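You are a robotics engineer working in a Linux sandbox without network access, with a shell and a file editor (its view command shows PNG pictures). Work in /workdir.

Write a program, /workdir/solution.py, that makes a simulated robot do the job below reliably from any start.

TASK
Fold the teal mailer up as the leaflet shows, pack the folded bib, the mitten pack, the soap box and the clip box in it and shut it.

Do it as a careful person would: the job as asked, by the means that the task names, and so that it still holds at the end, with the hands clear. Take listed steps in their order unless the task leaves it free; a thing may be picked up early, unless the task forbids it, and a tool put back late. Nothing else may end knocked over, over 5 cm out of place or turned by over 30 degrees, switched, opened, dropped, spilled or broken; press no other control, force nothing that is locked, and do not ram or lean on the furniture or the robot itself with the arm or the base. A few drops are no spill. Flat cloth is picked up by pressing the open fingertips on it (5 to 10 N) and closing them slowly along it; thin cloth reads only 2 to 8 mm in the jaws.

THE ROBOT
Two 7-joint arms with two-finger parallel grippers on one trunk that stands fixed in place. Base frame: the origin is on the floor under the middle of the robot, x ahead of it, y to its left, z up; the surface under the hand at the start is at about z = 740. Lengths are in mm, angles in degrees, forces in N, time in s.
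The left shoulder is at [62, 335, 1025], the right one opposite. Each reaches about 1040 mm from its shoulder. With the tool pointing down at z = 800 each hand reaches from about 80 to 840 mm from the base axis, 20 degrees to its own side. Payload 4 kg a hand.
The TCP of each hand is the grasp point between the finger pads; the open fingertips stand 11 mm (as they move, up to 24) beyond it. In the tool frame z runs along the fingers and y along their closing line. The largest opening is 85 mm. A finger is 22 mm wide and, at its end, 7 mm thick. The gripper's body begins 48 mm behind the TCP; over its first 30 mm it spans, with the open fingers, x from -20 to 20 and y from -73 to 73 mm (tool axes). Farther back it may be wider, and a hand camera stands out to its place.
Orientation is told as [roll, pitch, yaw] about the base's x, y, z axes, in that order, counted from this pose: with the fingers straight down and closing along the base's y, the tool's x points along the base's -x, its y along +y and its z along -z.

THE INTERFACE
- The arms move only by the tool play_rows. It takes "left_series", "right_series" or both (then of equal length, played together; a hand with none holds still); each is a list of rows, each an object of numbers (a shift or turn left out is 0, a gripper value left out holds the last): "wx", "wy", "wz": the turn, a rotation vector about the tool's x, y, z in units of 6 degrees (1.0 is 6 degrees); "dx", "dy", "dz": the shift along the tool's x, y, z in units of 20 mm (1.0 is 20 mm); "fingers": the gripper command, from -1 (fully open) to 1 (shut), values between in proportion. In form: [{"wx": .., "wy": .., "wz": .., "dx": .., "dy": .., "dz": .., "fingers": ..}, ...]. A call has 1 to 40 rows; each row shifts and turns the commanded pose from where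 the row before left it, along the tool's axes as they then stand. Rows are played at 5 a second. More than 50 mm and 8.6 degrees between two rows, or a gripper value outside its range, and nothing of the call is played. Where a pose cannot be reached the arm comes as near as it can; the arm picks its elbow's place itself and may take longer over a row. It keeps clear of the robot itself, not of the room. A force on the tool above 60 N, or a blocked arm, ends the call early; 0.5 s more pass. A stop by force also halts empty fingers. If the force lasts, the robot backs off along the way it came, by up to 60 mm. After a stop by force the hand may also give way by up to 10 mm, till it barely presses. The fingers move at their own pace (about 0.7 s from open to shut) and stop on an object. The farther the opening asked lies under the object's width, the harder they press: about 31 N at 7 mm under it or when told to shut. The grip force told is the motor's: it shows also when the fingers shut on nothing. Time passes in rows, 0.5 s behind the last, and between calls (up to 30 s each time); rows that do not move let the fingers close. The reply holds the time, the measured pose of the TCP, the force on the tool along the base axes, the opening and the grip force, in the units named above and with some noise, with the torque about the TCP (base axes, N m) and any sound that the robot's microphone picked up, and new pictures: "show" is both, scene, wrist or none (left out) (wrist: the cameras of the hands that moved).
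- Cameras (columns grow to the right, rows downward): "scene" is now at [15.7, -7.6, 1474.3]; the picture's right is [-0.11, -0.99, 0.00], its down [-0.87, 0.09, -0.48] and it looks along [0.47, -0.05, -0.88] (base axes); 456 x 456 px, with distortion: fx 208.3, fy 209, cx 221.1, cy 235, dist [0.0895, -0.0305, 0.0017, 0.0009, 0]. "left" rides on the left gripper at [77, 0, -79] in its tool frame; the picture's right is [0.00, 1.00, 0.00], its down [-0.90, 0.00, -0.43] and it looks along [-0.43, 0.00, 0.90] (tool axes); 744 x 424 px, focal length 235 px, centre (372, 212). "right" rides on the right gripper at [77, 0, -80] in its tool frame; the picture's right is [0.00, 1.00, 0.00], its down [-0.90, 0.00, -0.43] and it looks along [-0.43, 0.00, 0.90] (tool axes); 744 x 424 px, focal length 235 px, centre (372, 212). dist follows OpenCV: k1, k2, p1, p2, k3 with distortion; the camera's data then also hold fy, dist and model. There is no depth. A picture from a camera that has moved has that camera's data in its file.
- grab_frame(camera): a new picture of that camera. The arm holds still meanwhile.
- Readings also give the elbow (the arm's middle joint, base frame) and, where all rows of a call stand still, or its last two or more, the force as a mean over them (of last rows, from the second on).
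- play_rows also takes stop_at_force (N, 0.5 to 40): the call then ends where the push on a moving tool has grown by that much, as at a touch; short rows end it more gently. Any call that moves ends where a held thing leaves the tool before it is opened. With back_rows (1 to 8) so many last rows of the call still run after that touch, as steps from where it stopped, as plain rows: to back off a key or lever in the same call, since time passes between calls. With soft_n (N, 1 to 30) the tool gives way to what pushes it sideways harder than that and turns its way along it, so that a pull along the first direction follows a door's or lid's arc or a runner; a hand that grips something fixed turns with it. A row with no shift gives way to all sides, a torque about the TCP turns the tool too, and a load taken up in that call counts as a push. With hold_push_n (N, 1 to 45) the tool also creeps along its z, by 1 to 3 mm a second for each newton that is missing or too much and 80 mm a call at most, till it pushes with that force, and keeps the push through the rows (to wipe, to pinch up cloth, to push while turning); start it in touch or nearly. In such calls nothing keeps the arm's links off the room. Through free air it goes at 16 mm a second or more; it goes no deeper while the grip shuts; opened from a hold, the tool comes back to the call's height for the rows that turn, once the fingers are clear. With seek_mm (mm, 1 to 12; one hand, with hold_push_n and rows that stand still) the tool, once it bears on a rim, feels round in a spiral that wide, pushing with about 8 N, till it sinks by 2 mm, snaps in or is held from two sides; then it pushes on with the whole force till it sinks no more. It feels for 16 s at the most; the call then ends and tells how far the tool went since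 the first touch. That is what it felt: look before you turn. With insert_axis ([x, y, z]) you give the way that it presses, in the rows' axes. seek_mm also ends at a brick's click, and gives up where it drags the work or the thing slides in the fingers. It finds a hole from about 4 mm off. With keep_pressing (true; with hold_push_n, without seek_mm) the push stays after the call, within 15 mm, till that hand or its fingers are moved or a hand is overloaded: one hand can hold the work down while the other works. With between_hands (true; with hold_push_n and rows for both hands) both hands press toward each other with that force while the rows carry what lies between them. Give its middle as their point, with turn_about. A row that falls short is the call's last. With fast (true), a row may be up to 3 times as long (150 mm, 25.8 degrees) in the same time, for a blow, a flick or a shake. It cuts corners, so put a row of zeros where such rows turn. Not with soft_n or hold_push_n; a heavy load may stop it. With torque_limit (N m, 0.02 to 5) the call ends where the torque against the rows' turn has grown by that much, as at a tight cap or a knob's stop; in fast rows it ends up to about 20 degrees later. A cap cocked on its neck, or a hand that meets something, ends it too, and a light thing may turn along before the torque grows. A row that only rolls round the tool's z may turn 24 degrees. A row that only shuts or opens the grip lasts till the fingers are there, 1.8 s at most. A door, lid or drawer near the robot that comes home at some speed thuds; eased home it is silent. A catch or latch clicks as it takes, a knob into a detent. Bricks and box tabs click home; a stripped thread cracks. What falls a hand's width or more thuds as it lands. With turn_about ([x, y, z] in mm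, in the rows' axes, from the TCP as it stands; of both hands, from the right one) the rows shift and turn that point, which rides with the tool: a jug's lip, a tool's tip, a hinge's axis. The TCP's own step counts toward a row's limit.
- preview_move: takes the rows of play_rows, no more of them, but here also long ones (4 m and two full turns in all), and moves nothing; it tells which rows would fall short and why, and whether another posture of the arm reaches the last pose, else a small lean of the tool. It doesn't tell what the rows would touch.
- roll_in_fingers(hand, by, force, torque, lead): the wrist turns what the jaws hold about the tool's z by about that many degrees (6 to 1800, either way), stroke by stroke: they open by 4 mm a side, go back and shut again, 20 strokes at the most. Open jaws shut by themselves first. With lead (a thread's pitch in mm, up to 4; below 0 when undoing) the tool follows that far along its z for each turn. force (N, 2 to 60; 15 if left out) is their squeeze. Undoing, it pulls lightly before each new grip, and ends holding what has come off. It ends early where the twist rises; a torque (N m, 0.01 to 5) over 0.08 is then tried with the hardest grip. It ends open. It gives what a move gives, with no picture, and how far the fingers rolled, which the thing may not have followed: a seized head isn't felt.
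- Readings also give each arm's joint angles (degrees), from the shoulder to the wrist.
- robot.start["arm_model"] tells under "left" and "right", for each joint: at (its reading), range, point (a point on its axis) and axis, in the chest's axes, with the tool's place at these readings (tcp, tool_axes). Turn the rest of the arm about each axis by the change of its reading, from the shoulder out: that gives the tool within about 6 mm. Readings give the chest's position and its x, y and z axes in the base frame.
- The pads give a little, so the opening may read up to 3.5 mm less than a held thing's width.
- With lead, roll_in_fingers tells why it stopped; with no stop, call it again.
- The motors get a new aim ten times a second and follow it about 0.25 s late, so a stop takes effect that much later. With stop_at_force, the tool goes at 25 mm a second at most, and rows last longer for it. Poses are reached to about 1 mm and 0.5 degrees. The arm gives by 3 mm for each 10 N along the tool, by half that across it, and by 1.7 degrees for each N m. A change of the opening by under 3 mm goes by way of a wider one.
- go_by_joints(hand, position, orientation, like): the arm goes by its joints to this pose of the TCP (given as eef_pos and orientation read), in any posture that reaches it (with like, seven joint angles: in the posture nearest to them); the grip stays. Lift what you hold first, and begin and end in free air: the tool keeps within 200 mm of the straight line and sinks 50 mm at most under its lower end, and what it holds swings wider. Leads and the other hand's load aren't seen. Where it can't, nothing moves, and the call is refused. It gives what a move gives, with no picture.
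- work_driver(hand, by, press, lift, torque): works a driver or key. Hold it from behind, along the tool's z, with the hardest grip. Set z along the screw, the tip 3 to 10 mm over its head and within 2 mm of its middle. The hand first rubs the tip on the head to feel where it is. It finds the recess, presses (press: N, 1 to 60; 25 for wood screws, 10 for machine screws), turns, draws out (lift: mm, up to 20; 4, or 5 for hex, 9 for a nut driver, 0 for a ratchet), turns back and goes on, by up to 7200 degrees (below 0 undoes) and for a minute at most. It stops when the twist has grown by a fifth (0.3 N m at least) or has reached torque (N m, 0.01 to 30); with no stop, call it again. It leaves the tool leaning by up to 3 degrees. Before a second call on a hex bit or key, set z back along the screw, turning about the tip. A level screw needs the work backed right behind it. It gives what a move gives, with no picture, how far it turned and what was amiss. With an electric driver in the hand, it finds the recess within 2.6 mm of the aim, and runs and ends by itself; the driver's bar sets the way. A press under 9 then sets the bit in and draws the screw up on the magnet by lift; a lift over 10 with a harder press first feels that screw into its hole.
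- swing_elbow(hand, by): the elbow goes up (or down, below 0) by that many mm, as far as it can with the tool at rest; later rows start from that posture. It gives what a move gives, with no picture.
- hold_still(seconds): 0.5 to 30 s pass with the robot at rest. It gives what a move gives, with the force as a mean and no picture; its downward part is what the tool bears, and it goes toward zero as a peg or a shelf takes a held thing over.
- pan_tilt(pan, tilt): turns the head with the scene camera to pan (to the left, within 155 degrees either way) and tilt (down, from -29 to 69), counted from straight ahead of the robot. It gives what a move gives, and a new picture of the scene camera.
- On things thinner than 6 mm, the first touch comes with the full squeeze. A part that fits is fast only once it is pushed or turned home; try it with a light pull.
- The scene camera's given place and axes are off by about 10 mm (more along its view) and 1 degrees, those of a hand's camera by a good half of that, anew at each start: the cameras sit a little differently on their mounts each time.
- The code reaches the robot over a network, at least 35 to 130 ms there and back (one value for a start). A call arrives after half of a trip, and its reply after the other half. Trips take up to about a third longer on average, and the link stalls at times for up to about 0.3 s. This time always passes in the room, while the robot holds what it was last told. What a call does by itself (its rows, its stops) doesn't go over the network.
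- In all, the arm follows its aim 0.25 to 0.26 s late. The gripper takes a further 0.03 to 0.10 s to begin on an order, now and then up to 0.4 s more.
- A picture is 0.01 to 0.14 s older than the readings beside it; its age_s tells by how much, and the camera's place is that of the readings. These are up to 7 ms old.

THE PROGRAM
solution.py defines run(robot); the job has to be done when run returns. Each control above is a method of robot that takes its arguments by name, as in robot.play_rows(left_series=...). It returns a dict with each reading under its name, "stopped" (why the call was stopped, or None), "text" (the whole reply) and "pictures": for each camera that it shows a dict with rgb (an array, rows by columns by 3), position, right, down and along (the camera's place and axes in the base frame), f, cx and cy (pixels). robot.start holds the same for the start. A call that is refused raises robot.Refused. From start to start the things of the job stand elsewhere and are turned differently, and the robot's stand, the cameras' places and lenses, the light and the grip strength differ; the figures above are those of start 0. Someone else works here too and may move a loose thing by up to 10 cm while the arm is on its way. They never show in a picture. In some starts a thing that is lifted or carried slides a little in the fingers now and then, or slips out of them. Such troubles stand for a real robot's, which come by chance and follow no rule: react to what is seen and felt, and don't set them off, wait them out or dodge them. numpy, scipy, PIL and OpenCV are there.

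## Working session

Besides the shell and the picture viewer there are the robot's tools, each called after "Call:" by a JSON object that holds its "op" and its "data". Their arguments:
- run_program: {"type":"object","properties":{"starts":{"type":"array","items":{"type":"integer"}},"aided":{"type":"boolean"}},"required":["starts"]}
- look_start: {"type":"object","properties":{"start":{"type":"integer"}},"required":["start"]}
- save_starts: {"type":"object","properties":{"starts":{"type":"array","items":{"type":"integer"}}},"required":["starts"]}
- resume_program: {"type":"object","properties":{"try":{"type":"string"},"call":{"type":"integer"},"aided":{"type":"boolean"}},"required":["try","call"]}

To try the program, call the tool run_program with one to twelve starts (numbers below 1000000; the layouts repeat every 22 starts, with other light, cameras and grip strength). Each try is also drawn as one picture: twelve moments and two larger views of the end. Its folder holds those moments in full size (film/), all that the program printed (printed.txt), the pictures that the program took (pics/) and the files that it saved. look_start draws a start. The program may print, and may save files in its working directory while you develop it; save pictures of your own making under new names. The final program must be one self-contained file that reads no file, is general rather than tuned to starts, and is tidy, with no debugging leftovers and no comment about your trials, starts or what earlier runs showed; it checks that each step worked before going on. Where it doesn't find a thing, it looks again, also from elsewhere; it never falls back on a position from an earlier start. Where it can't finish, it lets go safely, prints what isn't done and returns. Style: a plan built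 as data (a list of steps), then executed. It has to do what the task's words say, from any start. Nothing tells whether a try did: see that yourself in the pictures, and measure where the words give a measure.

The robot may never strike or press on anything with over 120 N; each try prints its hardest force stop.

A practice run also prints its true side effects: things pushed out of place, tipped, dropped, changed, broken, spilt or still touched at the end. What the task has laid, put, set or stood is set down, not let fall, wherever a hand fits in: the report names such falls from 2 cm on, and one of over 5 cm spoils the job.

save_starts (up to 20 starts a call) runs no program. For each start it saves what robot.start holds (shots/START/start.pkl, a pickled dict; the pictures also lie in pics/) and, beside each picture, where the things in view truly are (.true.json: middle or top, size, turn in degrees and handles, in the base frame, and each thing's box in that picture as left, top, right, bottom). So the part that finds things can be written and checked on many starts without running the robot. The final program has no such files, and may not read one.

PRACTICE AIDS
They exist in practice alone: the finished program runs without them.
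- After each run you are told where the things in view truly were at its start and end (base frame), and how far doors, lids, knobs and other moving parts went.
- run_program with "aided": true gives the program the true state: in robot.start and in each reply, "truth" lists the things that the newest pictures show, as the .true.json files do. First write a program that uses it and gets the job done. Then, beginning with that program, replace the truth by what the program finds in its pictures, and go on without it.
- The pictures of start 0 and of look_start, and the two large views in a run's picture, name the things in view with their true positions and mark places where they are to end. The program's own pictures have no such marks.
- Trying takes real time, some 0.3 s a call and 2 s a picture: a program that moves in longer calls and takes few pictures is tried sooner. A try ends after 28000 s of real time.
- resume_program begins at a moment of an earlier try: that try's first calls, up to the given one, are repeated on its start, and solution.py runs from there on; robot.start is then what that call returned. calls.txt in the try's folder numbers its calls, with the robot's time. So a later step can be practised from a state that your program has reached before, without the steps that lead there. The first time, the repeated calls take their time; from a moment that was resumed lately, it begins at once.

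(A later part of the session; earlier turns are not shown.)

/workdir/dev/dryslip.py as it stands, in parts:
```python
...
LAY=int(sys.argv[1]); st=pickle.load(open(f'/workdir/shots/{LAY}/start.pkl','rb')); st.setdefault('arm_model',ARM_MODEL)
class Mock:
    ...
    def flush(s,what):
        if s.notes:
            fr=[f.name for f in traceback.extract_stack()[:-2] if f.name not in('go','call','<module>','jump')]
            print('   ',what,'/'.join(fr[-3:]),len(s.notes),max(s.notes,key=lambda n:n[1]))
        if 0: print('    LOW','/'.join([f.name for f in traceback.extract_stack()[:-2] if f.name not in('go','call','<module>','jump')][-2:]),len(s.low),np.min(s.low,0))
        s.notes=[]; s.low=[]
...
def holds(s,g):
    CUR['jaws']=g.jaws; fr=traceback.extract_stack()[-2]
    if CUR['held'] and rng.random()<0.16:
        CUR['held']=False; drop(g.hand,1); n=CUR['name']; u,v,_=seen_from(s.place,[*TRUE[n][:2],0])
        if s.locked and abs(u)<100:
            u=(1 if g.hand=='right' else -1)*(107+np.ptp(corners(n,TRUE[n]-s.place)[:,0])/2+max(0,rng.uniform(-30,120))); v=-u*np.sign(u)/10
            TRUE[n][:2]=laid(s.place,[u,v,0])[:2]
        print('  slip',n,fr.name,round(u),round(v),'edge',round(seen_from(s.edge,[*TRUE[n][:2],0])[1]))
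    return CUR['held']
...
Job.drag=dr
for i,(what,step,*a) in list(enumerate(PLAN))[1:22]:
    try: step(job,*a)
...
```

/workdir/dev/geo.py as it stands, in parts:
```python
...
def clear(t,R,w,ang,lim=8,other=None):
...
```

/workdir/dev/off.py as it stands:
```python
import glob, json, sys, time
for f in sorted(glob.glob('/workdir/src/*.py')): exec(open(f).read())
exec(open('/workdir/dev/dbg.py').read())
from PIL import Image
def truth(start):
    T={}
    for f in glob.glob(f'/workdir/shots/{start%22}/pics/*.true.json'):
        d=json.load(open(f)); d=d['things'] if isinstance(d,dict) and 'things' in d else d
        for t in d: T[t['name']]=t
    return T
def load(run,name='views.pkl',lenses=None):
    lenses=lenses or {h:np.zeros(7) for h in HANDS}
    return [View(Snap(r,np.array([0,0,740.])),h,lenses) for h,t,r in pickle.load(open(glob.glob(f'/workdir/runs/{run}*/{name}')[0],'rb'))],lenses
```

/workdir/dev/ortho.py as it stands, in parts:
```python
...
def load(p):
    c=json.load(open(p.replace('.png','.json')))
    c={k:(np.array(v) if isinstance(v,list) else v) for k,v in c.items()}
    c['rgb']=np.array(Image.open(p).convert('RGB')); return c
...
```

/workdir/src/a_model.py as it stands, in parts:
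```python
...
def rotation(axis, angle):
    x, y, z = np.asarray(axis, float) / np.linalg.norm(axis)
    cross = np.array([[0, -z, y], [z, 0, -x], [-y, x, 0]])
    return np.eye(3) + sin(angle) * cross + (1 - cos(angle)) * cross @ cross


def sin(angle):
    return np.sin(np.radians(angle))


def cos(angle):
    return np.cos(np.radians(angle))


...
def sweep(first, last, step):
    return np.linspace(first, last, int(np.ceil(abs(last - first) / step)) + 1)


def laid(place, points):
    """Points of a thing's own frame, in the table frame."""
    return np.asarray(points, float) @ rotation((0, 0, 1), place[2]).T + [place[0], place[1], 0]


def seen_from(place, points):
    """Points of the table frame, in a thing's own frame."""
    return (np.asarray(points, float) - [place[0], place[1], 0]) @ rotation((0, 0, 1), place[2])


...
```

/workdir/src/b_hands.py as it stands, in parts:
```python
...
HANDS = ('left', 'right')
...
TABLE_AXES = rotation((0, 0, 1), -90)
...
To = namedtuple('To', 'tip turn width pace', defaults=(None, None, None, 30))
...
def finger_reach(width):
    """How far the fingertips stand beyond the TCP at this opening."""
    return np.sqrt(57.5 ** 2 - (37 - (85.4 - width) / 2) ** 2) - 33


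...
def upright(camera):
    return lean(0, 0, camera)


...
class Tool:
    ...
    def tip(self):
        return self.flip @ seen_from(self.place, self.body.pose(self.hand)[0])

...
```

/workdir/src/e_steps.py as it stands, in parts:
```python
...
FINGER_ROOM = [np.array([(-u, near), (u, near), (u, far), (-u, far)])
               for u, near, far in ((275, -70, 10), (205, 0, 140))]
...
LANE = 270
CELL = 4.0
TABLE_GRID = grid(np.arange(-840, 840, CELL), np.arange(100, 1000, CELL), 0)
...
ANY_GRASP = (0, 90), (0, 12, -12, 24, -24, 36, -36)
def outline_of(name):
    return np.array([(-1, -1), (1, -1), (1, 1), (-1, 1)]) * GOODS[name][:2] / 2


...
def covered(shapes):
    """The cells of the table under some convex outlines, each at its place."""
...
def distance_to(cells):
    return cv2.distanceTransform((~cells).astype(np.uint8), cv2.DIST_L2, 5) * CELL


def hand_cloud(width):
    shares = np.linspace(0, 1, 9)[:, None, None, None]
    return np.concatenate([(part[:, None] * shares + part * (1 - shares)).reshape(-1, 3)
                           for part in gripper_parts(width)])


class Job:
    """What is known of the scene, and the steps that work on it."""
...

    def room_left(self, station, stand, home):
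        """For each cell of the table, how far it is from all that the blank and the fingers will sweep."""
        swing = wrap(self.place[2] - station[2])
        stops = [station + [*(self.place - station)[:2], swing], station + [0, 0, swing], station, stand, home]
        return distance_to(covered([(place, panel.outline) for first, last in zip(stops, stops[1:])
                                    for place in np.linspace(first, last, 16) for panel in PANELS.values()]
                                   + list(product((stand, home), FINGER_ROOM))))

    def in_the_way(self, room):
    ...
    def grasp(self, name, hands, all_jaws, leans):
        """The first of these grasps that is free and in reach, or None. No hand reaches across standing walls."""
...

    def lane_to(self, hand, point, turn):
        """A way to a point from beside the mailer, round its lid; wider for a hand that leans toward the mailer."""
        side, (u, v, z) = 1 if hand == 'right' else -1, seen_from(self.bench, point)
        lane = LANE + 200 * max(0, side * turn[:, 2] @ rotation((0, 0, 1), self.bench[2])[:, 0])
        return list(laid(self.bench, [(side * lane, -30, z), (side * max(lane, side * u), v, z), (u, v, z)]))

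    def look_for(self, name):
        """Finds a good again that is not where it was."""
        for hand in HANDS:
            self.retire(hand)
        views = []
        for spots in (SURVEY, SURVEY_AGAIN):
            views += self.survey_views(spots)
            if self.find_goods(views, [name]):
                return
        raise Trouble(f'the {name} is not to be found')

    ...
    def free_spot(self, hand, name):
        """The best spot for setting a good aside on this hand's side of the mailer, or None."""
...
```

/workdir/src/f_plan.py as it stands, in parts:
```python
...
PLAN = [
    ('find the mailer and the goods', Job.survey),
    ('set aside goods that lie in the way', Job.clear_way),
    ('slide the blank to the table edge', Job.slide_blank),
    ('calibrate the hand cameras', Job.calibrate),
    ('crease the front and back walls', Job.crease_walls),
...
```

View /workdir/runs/090_start311/film.png

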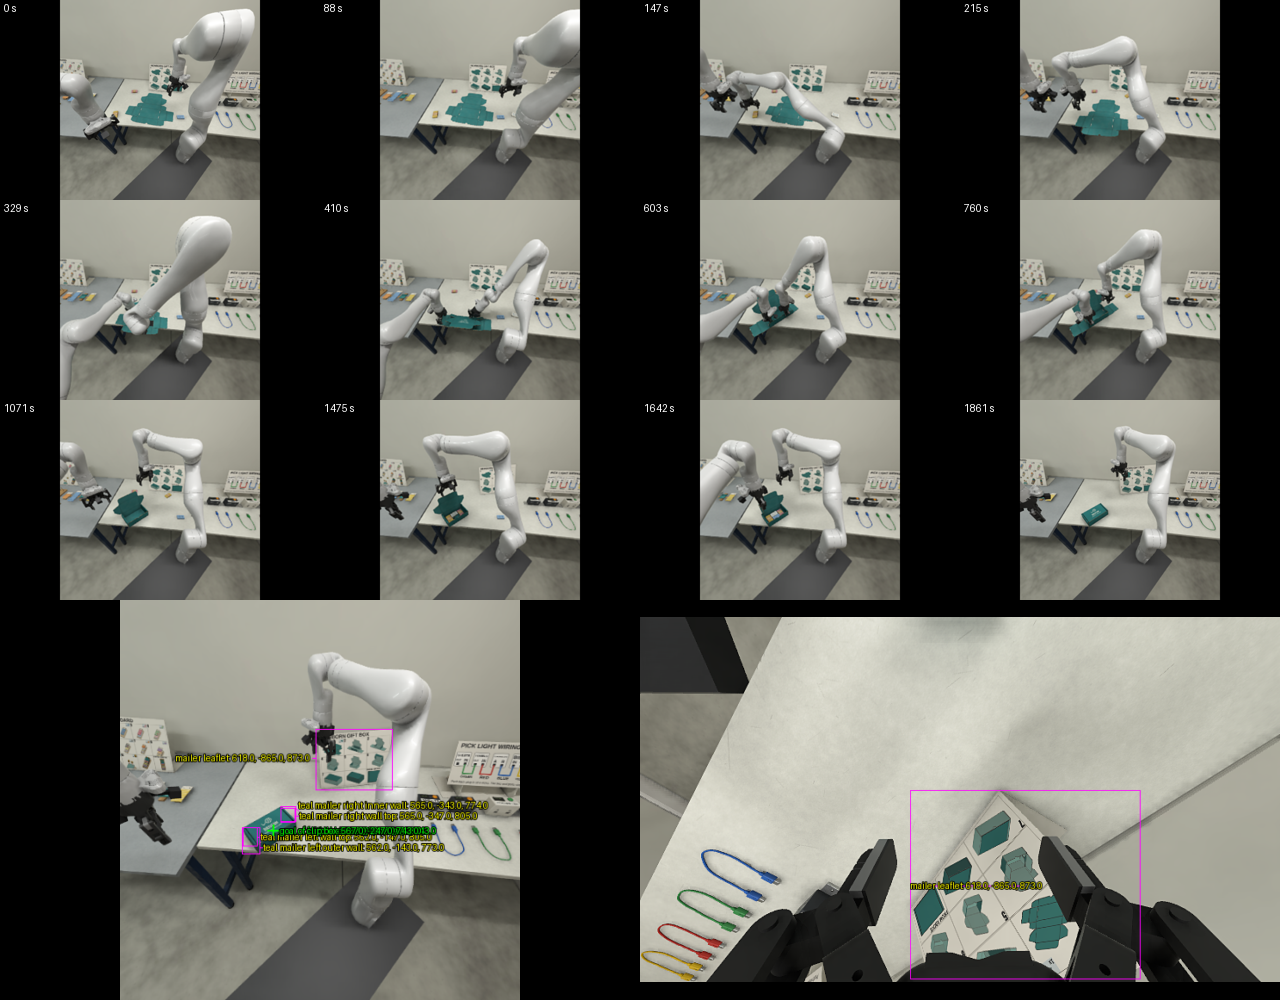

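```bash
cd /workdir; python - <<'E'
from PIL import Image, ImageDraw
import glob, json, numpy as np
ds=['090_start311','088_start201','089_start201','089_start223','089_start245','089_start267']
W=Image.new('RGB',(1800,1200))
for i,d in enumerate(ds):
    fs=sorted(glob.glob(f'runs/{d}/film/*.png'))
    for k,f in enumerate((fs[0],fs[-1])):
        im=Image.open(f).convert('RGB'); w,h=im.size
        im=im.crop((int(w*.15),int(h*.2),int(w*.9),int(h*.7))).resize((600,300)); ImageDraw.Draw(im).text((3,3),d+f[-14:],fill='red'); W.paste(im,(i%3*600,(i//3*2+k)*300))
W.save('/tmp/l.png')
def ground(n,px):
    j=json.load(open(f'runs/090_start311/pics/{n}.json')); p=np.array(j['position'])
    r=np.array(j['along'])+np.array(j['right'])*(px[0]-372)/235+np.array(j['down'])*(px[1]-212)/235
    return (p+r*(740-p[2])/r[2]).round()
print('before: corner 9',ground('345_right',(320,326)),'edge pt',ground('345_right',(743,66)),'corner 7',ground('390_right',(932-744,217)))
print('after: corner 7',ground('407_right',(466,567-424)),'corner 9',ground('407_right',(283,797-424)))
print('mitten',ground('407_right',(372,630-424)), 'bib',ground('345_right',(379,210)))
E
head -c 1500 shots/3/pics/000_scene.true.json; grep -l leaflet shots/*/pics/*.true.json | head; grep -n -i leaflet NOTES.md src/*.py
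```

```text
before: corner 9 [ 506. -868.  740.] edge pt [ 785. -588.  740.] corner 7 [ 813. -584.  740.]
after: corner 7 [ 636. -631.  740.] corner 9 [  433. -1002.   740.]
mitten [ 573. -683.  740.] bib [ 577. -689.  740.]
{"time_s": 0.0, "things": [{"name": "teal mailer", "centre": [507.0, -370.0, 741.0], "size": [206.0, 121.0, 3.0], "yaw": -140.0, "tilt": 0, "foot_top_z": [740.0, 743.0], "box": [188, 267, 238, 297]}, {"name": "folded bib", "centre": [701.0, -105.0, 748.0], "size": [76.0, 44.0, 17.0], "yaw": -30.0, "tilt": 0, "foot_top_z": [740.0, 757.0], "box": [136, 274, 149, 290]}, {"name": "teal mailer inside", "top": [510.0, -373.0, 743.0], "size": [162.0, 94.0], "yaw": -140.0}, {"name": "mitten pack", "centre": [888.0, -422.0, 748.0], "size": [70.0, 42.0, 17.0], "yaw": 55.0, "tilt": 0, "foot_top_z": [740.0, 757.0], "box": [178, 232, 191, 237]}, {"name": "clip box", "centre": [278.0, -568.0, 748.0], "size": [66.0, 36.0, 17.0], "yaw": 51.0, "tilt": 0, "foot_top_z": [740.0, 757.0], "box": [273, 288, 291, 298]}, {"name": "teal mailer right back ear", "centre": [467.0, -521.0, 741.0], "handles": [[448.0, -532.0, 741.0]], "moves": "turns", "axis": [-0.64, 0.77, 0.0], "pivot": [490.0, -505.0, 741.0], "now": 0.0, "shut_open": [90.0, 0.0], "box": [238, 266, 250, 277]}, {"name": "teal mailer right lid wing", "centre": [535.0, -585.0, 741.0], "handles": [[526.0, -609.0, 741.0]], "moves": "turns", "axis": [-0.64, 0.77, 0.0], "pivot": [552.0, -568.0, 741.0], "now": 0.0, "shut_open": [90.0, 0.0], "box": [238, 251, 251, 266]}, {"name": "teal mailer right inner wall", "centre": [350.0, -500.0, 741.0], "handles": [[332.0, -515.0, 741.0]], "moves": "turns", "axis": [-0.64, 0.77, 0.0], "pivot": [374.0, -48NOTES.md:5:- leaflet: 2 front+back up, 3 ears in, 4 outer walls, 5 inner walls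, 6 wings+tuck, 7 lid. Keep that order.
```

View /tmp/l.png

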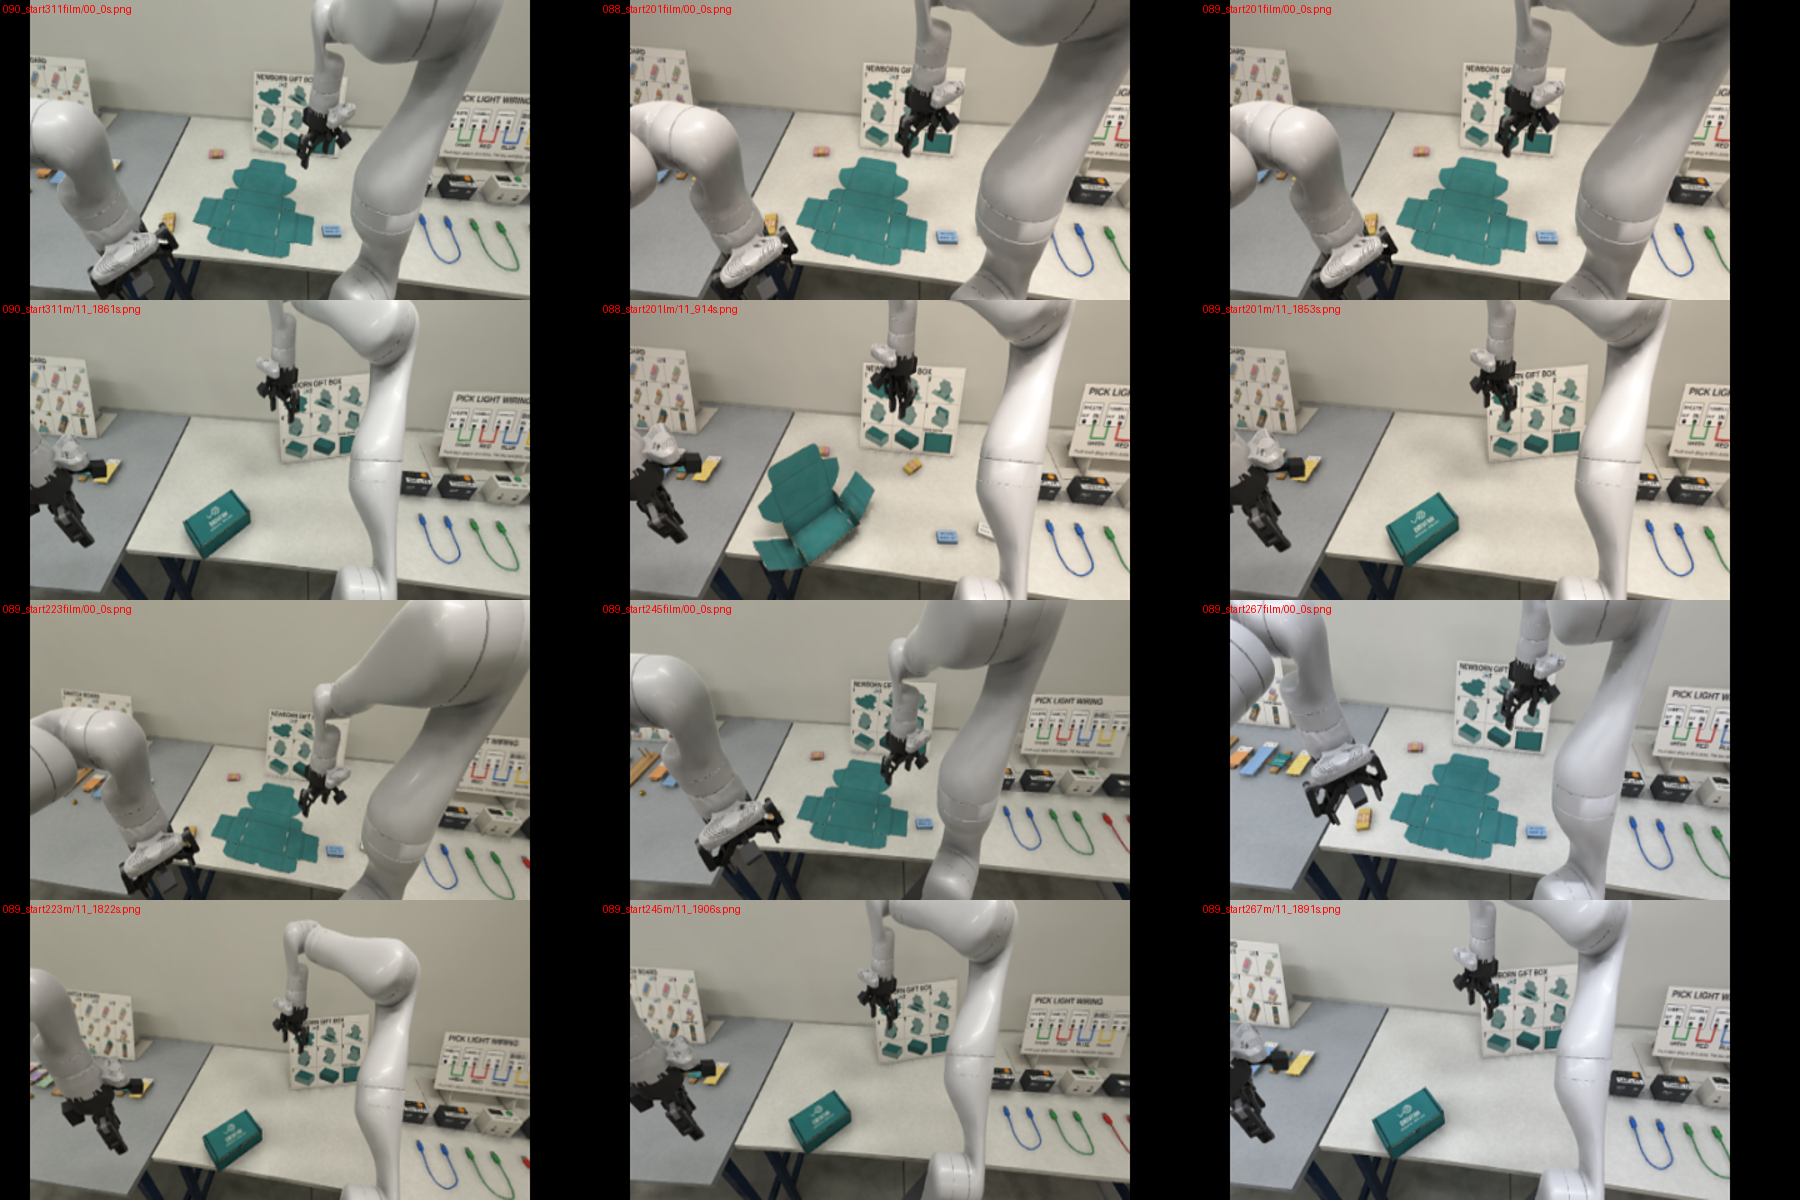

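```bash
cd /workdir; python - <<'E'
from PIL import Image, ImageDraw
import glob, numpy as np
ds=sorted(glob.glob('runs/087*')+glob.glob('runs/088*')+glob.glob('runs/090*')+['runs/089_start140','runs/089_start153'])
W=Image.new('RGB',(1920,1260))
for i,d in enumerate(ds):
    fs=sorted(glob.glob(f'{d}/film/*.png'))
    a,b=(np.array(Image.open(f).convert('L')) for f in (fs[0],fs[-1]))
    im=Image.fromarray(np.dstack([a,b,b])); w,h=im.size
    im=im.crop((0,int(h*.12),w,int(h*.72))).resize((320,210)); n=int(d.split('start')[1]); ImageDraw.Draw(im).text((3,3),f'{n} L{n%22}',fill='yellow'); W.paste(im,(i%6*320,i//6*210))
W.save('/tmp/d.png')
E
sed -n 1,75p src/b_hands.py; grep -n "def lean" -A8 src/*.py; grep -n "def upright" -A6 src/*.py; grep -n "def camera_at" -A8 src/*.py; cat dev/replay.py
```

```text
# ---------------------------------------------------------------- the arms

HANDS = ('left', 'right')
TOOL_AT_REST = np.diag([-1.0, 1.0, -1.0])
TABLE_AXES = rotation((0, 0, 1), -90)
MIRROR = np.diag([-1.0, 1.0, 1.0])
WRIST = 309
SHORTEST_REACH, LONGEST_REACH = 258, 712
LARGEST_BEND = 114

# A waypoint: the middle between the fingertips, the tool's axes, the opening, and mm to a row. None keeps a value.
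To = namedtuple('To', 'tip turn width pace', defaults=(None, None, None, 30))
WAIT = To()


def other(hand):
    return HANDS[hand == 'left']


def finger_reach(width):
    """How far the fingertips stand beyond the TCP at this opening."""
    return np.sqrt(57.5 ** 2 - (37 - (85.4 - width) / 2) ** 2) - 33


def lean(toward, tilt, camera):
    """Tool axes: fingers down with the camera toward one bearing, then the hand leant toward another."""
    x = np.array([cos(camera), sin(camera), 0])
    upright = np.column_stack([x, np.cross([0, 0, -1], x), [0, 0, -1]])
    return rotation((-sin(toward), cos(toward), 0), tilt) @ upright


def upright(camera):
    return lean(0, 0, camera)


class Arm:
    """Kinematics of one arm, used to pick its postures."""
    EASY = np.array([10, 45, -30, 80, 20, 70, 0.0])

    def __init__(self, model, chest):
        self.at, self.range = np.array(model['at']), np.array(model['range'])
        self.points, self.axes = np.array(model['point']) + chest, np.array(model['axis'])
        self.shoulder, self.tcp = self.points[1], np.array(model['tcp']) + chest
        self.turn = Rotation.from_matrix(np.array(model['tool_axes']).T).as_matrix()

    def _miss(self, joints, position, turn):
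        """The tool's error at these joint angles, and its Jacobian."""
        bend, shift, points, axes = np.eye(3), np.zeros(3), [], []
        for point, axis, angle in zip(self.points, self.axes, joints - self.at):
            points.append(bend @ point + shift)
            axes.append(bend @ axis)
            step = rotation(axis, angle)
            bend, shift = bend @ step, shift + bend @ (point - step @ point)
        tcp = bend @ self.tcp + shift
        error = np.r_[(position - tcp) / 300, Rotation.from_matrix(turn @ (bend @ self.turn).T).as_rotvec()]
        return error, np.vstack([np.cross(axes, tcp - np.array(points)).T / 300, np.array(axes).T])

    def posture(self, position, turn):
        """Joint angles for a pose, and how awkward they are (over 100: the pose is out of reach)."""
        found = []
        for roll in (0, -120, 120):
            joints = np.r_[self.EASY[:6], roll]
            for _ in range(60):
                error, jacobian = self._miss(joints, position, turn)
                if abs(error).max() < 1e-4:
                    break
                step = jacobian.T @ np.linalg.solve(jacobian @ jacobian.T + 1e-3 * np.eye(6), error)
                step *= min(1, 0.3 / max(abs(step).max(), 1e-9))
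                joints = np.clip(joints + np.degrees(step), *self.range.T)
            cost = 1e4 * np.linalg.norm(error) + max(0, abs(joints[6]) - 160) + 0.05 * abs(joints[2] + 30)
            found.append((joints, cost))
        return min(found, key=lambda pair: pair[1])


class Body:
src/b_hands.py:25:def lean(toward, tilt, camera):
src/b_hands.py-26-    """Tool axes: fingers down with the camera toward one bearing, then the hand leant toward another."""
src/b_hands.py-27-    x = np.array([cos(camera), sin(camera), 0])
src/b_hands.py-28-    upright = np.column_stack([x, np.cross([0, 0, -1], x), [0, 0, -1]])
src/b_hands.py-29-    return rotation((-sin(toward), cos(toward), 0), tilt) @ upright
src/b_hands.py-30-
src/b_hands.py-31-
src/b_hands.py-32-def upright(camera):
src/b_hands.py-33-    return lean(0, 0, camera)
src/b_hands.py:32:def upright(camera):
src/b_hands.py-33-    return lean(0, 0, camera)
src/b_hands.py-34-
src/b_hands.py-35-
src/b_hands.py-36-class Arm:
src/b_hands.py-37-    """Kinematics of one arm, used to pick its postures."""
src/b_hands.py-38-    EASY = np.array([10, 45, -30, 80, 20, 70, 0.0])
src/d_paths.py:12:def camera_at(u, v, z, bearing, tilt=0):
src/d_paths.py-13-    """The open hand with its camera at this point."""
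src/d_paths.py-14-    turn = upright(bearing) @ rotation((0, 1, 0), tilt)
src/d_paths.py-15-    return To(np.array([u, v, z]) - turn @ [77, 0, -90], turn, 85)
src/d_paths.py-16-
src/d_paths.py-17-
src/d_paths.py-18-def pitched(to, base, wall):
src/d_paths.py-19-    """A waypoint on the front wall, carried along as the base and that wall are tipped back by these angles."""
src/d_paths.py-20-    crease = BACK_CREASE + rotation((-1, 0, 0), base) @ (FRONT_CREASE - BACK_CREASE)
exec(open('/workdir/dev/off.py').read())
def loadv(run, n):
    d=pickle.load(open(glob.glob(f'/workdir/runs/{run}*/v{n:03d}.pkl')[0],'rb'))
    job=Job.__new__(Job); job.card=Card(); job.place=d['place']; job.angles=d['angles']; job.locked=d['locked']; job.lenses=d['lenses']; job.goods=d['goods']
    v=View(Snap(d['reading'],d['origin']),d['hand'],d['lenses'])
    T={t['name']:t for t in d['reading'].get('truth',[])}
    true={ab(k[12:]):t['now'] for k,t in T.items() if 'now' in t}
    return job,v,T,true
def show(job,true): return ' '.join(f"{short(n)}={job.angles.get(n,0):.0f}"+(f"/{true[n]:.0f}" if n in true else '') for n in PANELS if (n in job.angles and n not in job.locked) or (n in true and abs(true[n]-job.angles.get(n,0))>4))
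def overlay(job,v,name,angles=None,place=None,scale=2):
    im=np.clip(v.rgb*190,0,255).astype(np.uint8); im[v.hidden]=im[v.hidden]*0.7
    im=cv2.resize(im,None,fx=scale,fy=scale,interpolation=cv2.INTER_CUBIC)
    _,px,n=job.card.borders(v,job.place if place is None else place,angles or job.angles)
    d=job.card._drop(v,px,n,np.array([-0.7,0,0.7])).max(1)
    for p,dd in zip(px,d): cv2.circle(im,tuple(np.round((p+0.5)*scale-0.5).astype(int)),1,(255,255,0) if dd>0.04 else (255,0,0),-1)
    Image.fromarray(im).save(name)
```

View /tmp/d.png

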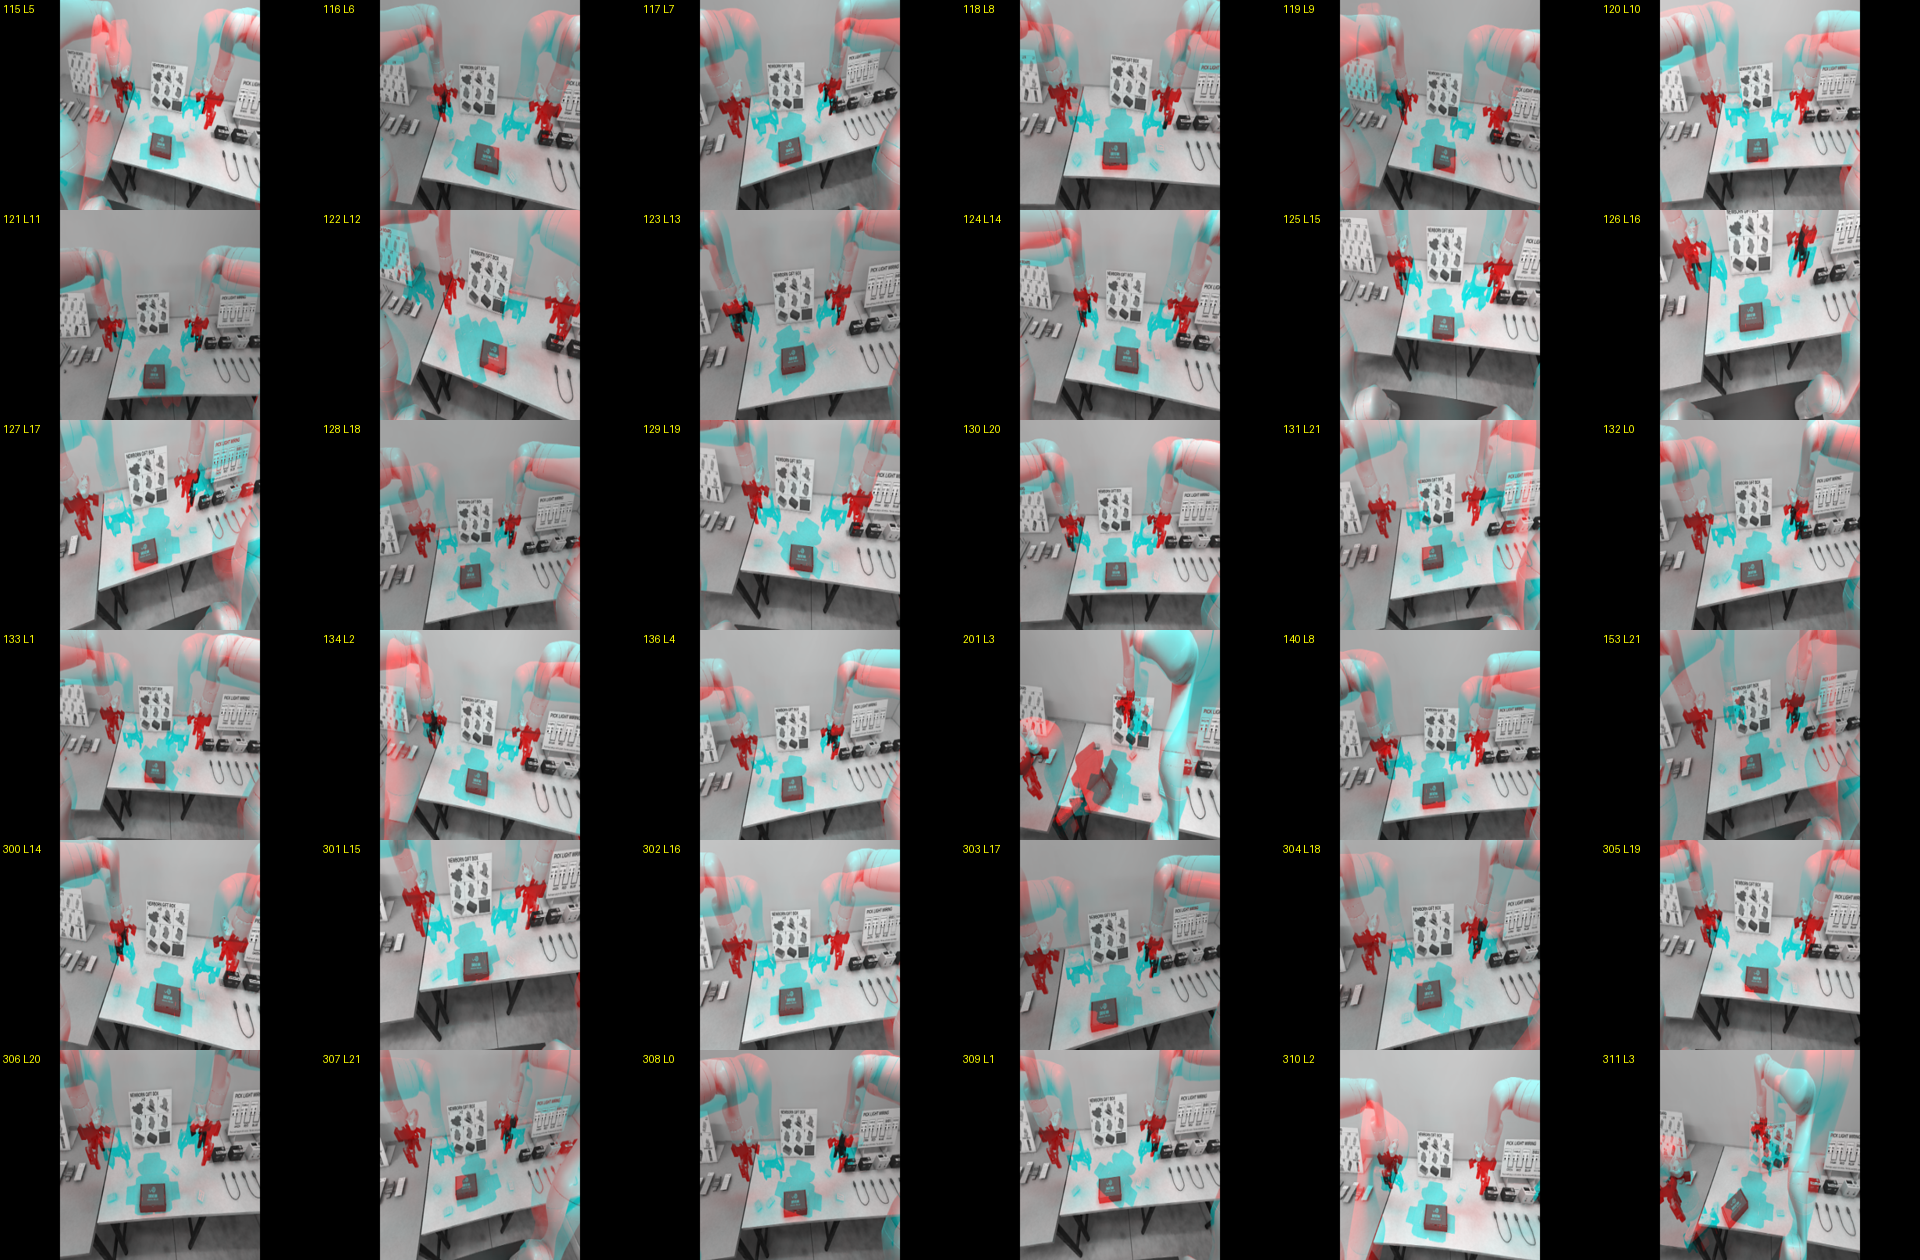

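```bash
cd /workdir; tail -22 dev/dry.py; cat dev/off.py | head -20; cat > dev/leaf.py <<'E'
"""dryslip with the leaflet's clearance: python dev/leaf.py LAYOUT EDGE_V SEED P"""
import sys
s=open('/workdir/dev/dryslip.py').read().replace('rng.random()<0.16','rng.random()<float(sys.argv[4])')
head,tail=s.split('for i,(what,step,*a) in list(enumerate(PLAN))[1:22]:')
exec(head)
A=np.array([571,802,0.]); ex=np.array([1,-1,0])/2**.5; back=np.array([1,1,0])/2**.5; ez=back*sin(22)+np.array([0,0,cos(22)]); en=np.cross(ex,ez)
if en@back>0: en=-en
near={}; _t=Mock.track
def track(s,h,p,R):
    _t(s,h,p,R); w=s.r[h+'_width']; tip=(p+R[:,2]*finger_reach(w)-[0,0,740])@TABLE_AXES
    c=tip+hand_cloud(w)@(TABLE_AXES.T@R).T-A
    d=np.linalg.norm([c@ex-np.clip(c@ex,0,420),c@ez-np.clip(c@ez,0,297),np.maximum(c@en,0)],axis=0).min()
    k='/'.join([f.name for f in traceback.extract_stack()[:-2] if f.name not in('go','call','<module>')][-3:])
    if d<near.get(k,(60,))[0]: near[k]=(round(d),tip.round().tolist())
Mock.track=track
_sa=Job.set_aside
def sa(s,n): a=s.goods[n].round(); _sa(s,n); print('  aside',n,a,s.goods[n].round())
Job.set_aside=sa
for i,(what,step,*a) in list(enumerate(PLAN))[1:22]:
    try: step(job,*a)
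    except Trouble as e: print(i,'TROUBLE',e); break
    if i==1: print('places',job.station.round(),job.stand.round(),job.home.round())
    if near and LAY==3: print(i,what,near)
    near.clear()
E
time python dev/leaf.py 3 0 0 0
```

```text
Tool.touch=touch
def grip(s,width=0):
    s.go(To(width=width)); return 9 if traceback.extract_stack()[-2].name=='seat_tabs' else width or 3
Tool.grip=grip
st_=Job.seat_tabs; Job.seat_tabs=staticmethod(lambda t:st_(t) or True)
def find_good(views,name,frame,reach,floor=0):
    if floor:
        sl=SLOTS[name]; spot=sl.place if 'arrange' in [f.name for f in traceback.extract_stack()] else sl.spot
        return np.r_[laid(job.place,[*spot,0])[:2],job.place[2]+90-sl.jaws],1
    return job.goods[name],1
_e=Tool.eased
def eased(s,to):
    if s.stretch(to)>713: print('    EASED',traceback.extract_stack()[-2].name,round(s.stretch(to)),round(s.stretch(_e(s,to))),np.round(to.tip))
    return _e(s,to)
Tool.eased=eased
for i,(what,step,*a) in list(enumerate(PLAN))[1:]:
    print(i,what,job.place.round(),*( [job.station,job.home,job.goods] if i==2 else []))
    if i==2 and len(sys.argv)>3: job.home=np.array(sys.argv[2:5],float)
    if i in(6,9,14): job.angles['back']={6:87,9:79,14:74}[i]
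    if i==16: job.angles['back']=80
    step(job,*a)
job.clear_hands()
import glob, json, sys, time
for f in sorted(glob.glob('/workdir/src/*.py')): exec(open(f).read())
exec(open('/workdir/dev/dbg.py').read())
from PIL import Image
def truth(start):
    T={}
    for f in glob.glob(f'/workdir/shots/{start%22}/pics/*.true.json'):
        d=json.load(open(f)); d=d['things'] if isinstance(d,dict) and 'things' in d else d
        for t in d: T[t['name']]=t
    return T
def load(run,name='views.pkl',lenses=None):
    lenses=lenses or {h:np.zeros(7) for h in HANDS}
    return [View(Snap(r,np.array([0,0,740.])),h,lenses) for h,t,r in pickle.load(open(glob.glob(f'/workdir/runs/{run}*/{name}')[0],'rb'))],lenses
  aside folded bib [105. 701.  60.] [684. 572. 180.]
places [260. 477. -45.] [280. 457. -45.] [260. 531.  -0.]
1 set aside goods that lie in the way {'set_aside/sd/set_down': (44, [684.0, 572.0, 6.0])}
9 fold the right back ear in {'bend/drift': (60, [440.0, 617.0, 114.0]), 'bend': (35, [426.0, 644.0, 29.0])}
18 pack the folded bib {'pack/pick/pick': (48, [684.0, 572.0, 6.0]), 'pick/grip2/grip': (49, [683.0, 572.0, 10.0])}
  aside mitten pack [422. 888. 145.] [684. 572. 180.]
19 pack the mitten pack {'set_aside/pick/pick': (0, [597.0, 820.0, 74.0]), 'set_aside/sd/set_down': (45, [684.0, 572.0, 10.0]), 'pack/pick/pick': (48, [684.0, 572.0, 6.0]), 'pick/grip2/grip': (49, [683.0, 572.0, 9.0])}
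real	0m7.930s
user	0m7.558s
sys	0m0.103s
```

```bash
cd /workdir; cat src/*.py | cmp - keep/v10.py && python - <<'E'
f='src/e_steps.py'; s=open(f).read()
a='''    def room_left(self, station, stand, home):
        """For each cell of the table, how far it is from all that the blank and the fingers will sweep."""
'''
b='''    def cut_off(self, home):
        """The cells to which the way round the raised lid would lead far into the table, among other things."""
        u, v, z = np.moveaxis(seen_from(home, TABLE_GRID), -1, 0)
        bends = laid(home, np.stack([np.sign(u) * np.maximum(abs(u), LANE + 70), v, z], -1))
        cells = (bends - TABLE_GRID[0, 0]) / CELL
        crowded = map_coordinates(distance_to(~self.bare), [cells[..., 1], cells[..., 0]], order=0) < 40
        return crowded & (seen_from(self.edge, bends)[..., 1] > seen_from(self.edge, TABLE_GRID)[..., 1] + 40)

    def room_left(self, station, stand, home):
        """For each cell of the table, how far it is from all that the blank and the fingers will sweep or cut off."""
'''
assert s.count(a)==1; s=s.replace(a,b)
a='''+ list(product((stand, home), FINGER_ROOM))))
'''
b='''+ list(product((stand, home), FINGER_ROOM))) | self.cut_off(home))
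'''
assert s.count(a)==1; s=s.replace(a,b)
open(f,'w').write(s)
E
grep -n "def grid" -A5 src/a_model.py; nproc; time python dev/leaf.py 3 0 0 0; ls runs/089_start201 runs/089_start223 | grep -v "^v0" | head -20; grep -n -i "edge\|home" runs/089_start*/log.txt | head -12 | cut -c1-260
```

```text
60:def grid(us, vs, z):
61-    return np.stack(np.broadcast_arrays(us[None, :], vs[:, None], float(z)), -1)
62-
63-
64-# ---------------------------------------------------------------- the mailer and the goods
65-
2
  aside folded bib [105. 701.  60.] [684. 572. 180.]
1 TROUBLE the mitten pack is out of reach, or there is no room to set it aside
runs/089_start201:
calls.txt
film
film.png
log.txt
pics
printed.txt
s00.pkl
s01.pkl
s02.pkl
s03.pkl
s04.pkl
s05.pkl
s06.pkl
s07.pkl
s08.pkl
s09.pkl
s10.pkl
s11.pkl
s12.pkl
runs/089_start140/log.txt:11:STEP 2 slide the blank to the table edge call 6 real 16s
runs/089_start144/log.txt:40:STEP 2 slide the blank to the table edge call 42 real 88s
runs/089_start147/log.txt:13:STEP 2 slide the blank to the table edge call 8 real 18s
runs/089_start153/log.txt:64:STEP 2 slide the blank to the table edge call 74 real 113s
runs/089_start155/log.txt:11:STEP 2 slide the blank to the table edge call 6 real 16s
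runs/089_start201/log.txt:36:STEP 2 slide the blank to the table edge call 39 real 142s
runs/089_start223/log.txt:53:STEP 2 slide the blank to the table edge call 54 real 169s
runs/089_start245/log.txt:36:STEP 2 slide the blank to the table edge call 37 real 131s
runs/089_start267/log.txt:36:STEP 2 slide the blank to the table edge call 36 real 142s
runs/089_start289/log.txt:36:STEP 2 slide the blank to the table edge call 36 real 141s
real	0m1.475s
user	0m1.458s
sys	0m0.091s
```

```bash
cd /workdir; cat dev/leaf.py > /tmp/lf.py; cat >> /tmp/lf.py <<'E'
n='mitten pack'
print([job.free_spot(h,n) for h in HANDS]); print(job.grasp(n,HANDS,*ANY_GRASP))
stretch = np.linalg.norm(TABLE_GRID + job.body.stretch('right', To(np.zeros(3), upright(0))), axis=-1)
away=np.linalg.norm(seen_from(job.home,TABLE_GRID)-[340,70,0],axis=-1)
im=np.zeros((*job.bare.shape,3),np.uint8); im[job.bare]=90; im[job.room<1]+=np.uint8([0,60,60]); im[job.cut_off(job.home)]+=np.uint8([90,0,0])
free=np.minimum(job.room,distance_to(~job.bare)); im[free>40]=(160,160,160); im[(free>40)&(stretch<670)&(stretch>320)]=(200,200,120); im[(free>40)&(stretch<670)&(stretch>320)&(away<300)]=255
for g,p in job.goods.items(): im[covered([(p,outline_of(g))])]=(0,0,255)
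Image.fromarray(im[::-1,200:]).resize((880,900),0).save('/tmp/r.png')
print(job.station,job.stand,job.home,job.goods)
E
python /tmp/lf.py 3 0 0 0
```

```text
  aside folded bib [105. 701.  60.] [684. 572. 180.]
1 TROUBLE the mitten pack is out of reach, or there is no room to set it aside
[None, array([640., 460.,   0.])]
None
[260. 477. -45.] [280. 457. -45.] [260.  530.8  -0. ] {'folded bib': array([684., 572., 180.]), 'mitten pack': array([422., 888., 145.]), 'soap box': array([693., 205., 130.]), 'clip box': array([568., 278., 141.])}
```

View /tmp/r.png

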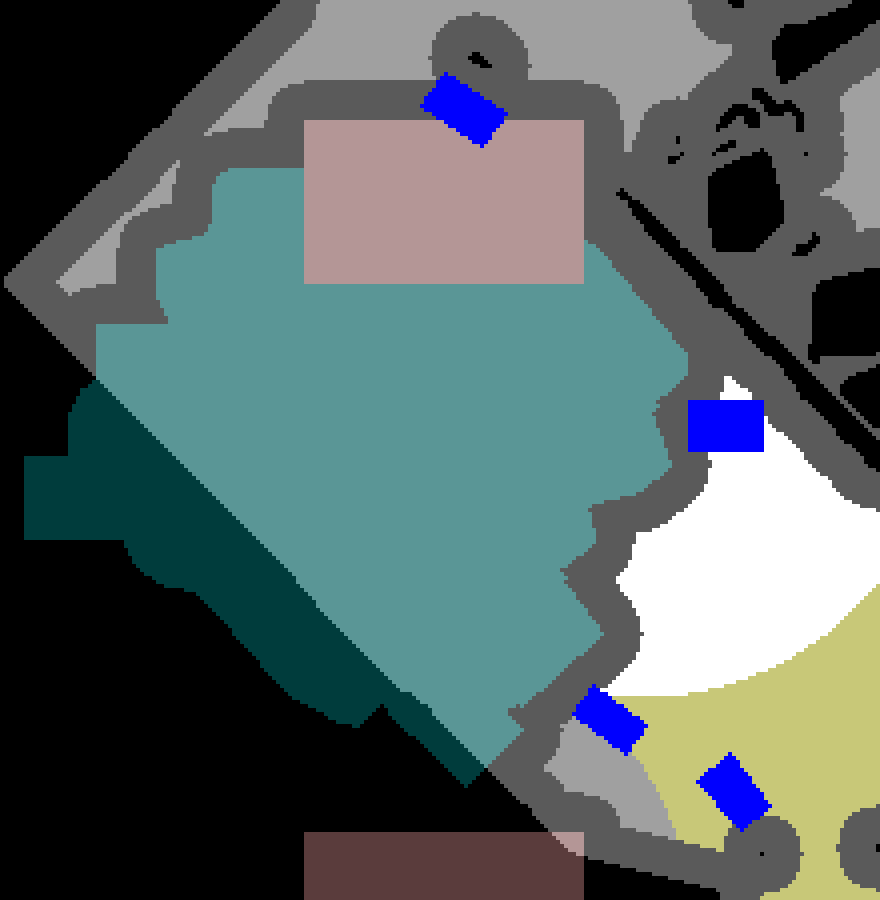

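```bash
cd /workdir; python - <<'E'
f='src/e_steps.py'; s=open(f).read()
i=s.index('    def cut_off'); j=s.index('    def room_left')
s=s[:i]+'''    def cut_off(self, home):
        """The cells behind the mailer to which the way round its lid would lead among the things at the back."""
        u, v, z = np.moveaxis(seen_from(home, TABLE_GRID), -1, 0)
        bends = laid(home, np.stack([np.sign(u) * np.maximum(abs(u), LANE + 70), v, z], -1))
        return (v > 150) & (seen_from(self.edge, bends)[..., 1] > seen_from(self.edge, TABLE_GRID)[..., 1] + 40)

'''+s[j:]
i=s.index('    def lane_to'); j=s.index('    def look_for')
s=s[:i]+'''    def lane_to(self, hand, point, turn):
        """A way to a point from beside the mailer, round its lid if that stands; wider for a hand leant toward it."""
        frame = self.place if self.angles else self.home
        side, (u, v, z) = 1 if hand == 'right' else -1, seen_from(frame, point)
        lane = LANE + 200 * max(0, side * turn[:, 2] @ rotation((0, 0, 1), frame[2])[:, 0])
        bend = (side * max(lane, side * u), v) if self.angles else ((side * lane + u) / 2, (v - 30) / 2)
        return list(laid(frame, [(side * lane, -30, z), (*bend, z), (u, v, z)]))

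'''+s[j:]
open(f,'w').write(s)
E
python dev/leaf.py 3 0 0 0; python - <<'E'
import pickle,glob
exec(open('/workdir/dev/off.py').read())
for d in sorted(glob.glob('runs/089*')):
    s=pickle.load(open(d+'/s01.pkl','rb')); print(d,list(s) if d.endswith('140') else '', np.round(s['edge']))
E
```

```text
  aside folded bib [105. 701.  60.] [684. 572. 180.]
  aside mitten pack [422. 888. 145.] [640. 460.   0.]
places [260. 477. -45.] [280. 457. -45.] [260. 531.  -0.]
1 set aside goods that lie in the way {'set_aside/sd/set_down': (44, [684.0, 572.0, 6.0])}
9 fold the right back ear in {'bend/drift': (60, [440.0, 617.0, 114.0]), 'bend': (35, [426.0, 644.0, 29.0])}
18 pack the folded bib {'pack/pick/pick': (48, [684.0, 572.0, 6.0]), 'pick/grip2/grip': (49, [683.0, 572.0, 10.0])}
Traceback (most recent call last):
  File "<stdin>", line 4, in <module>
KeyError: 'edge'
```

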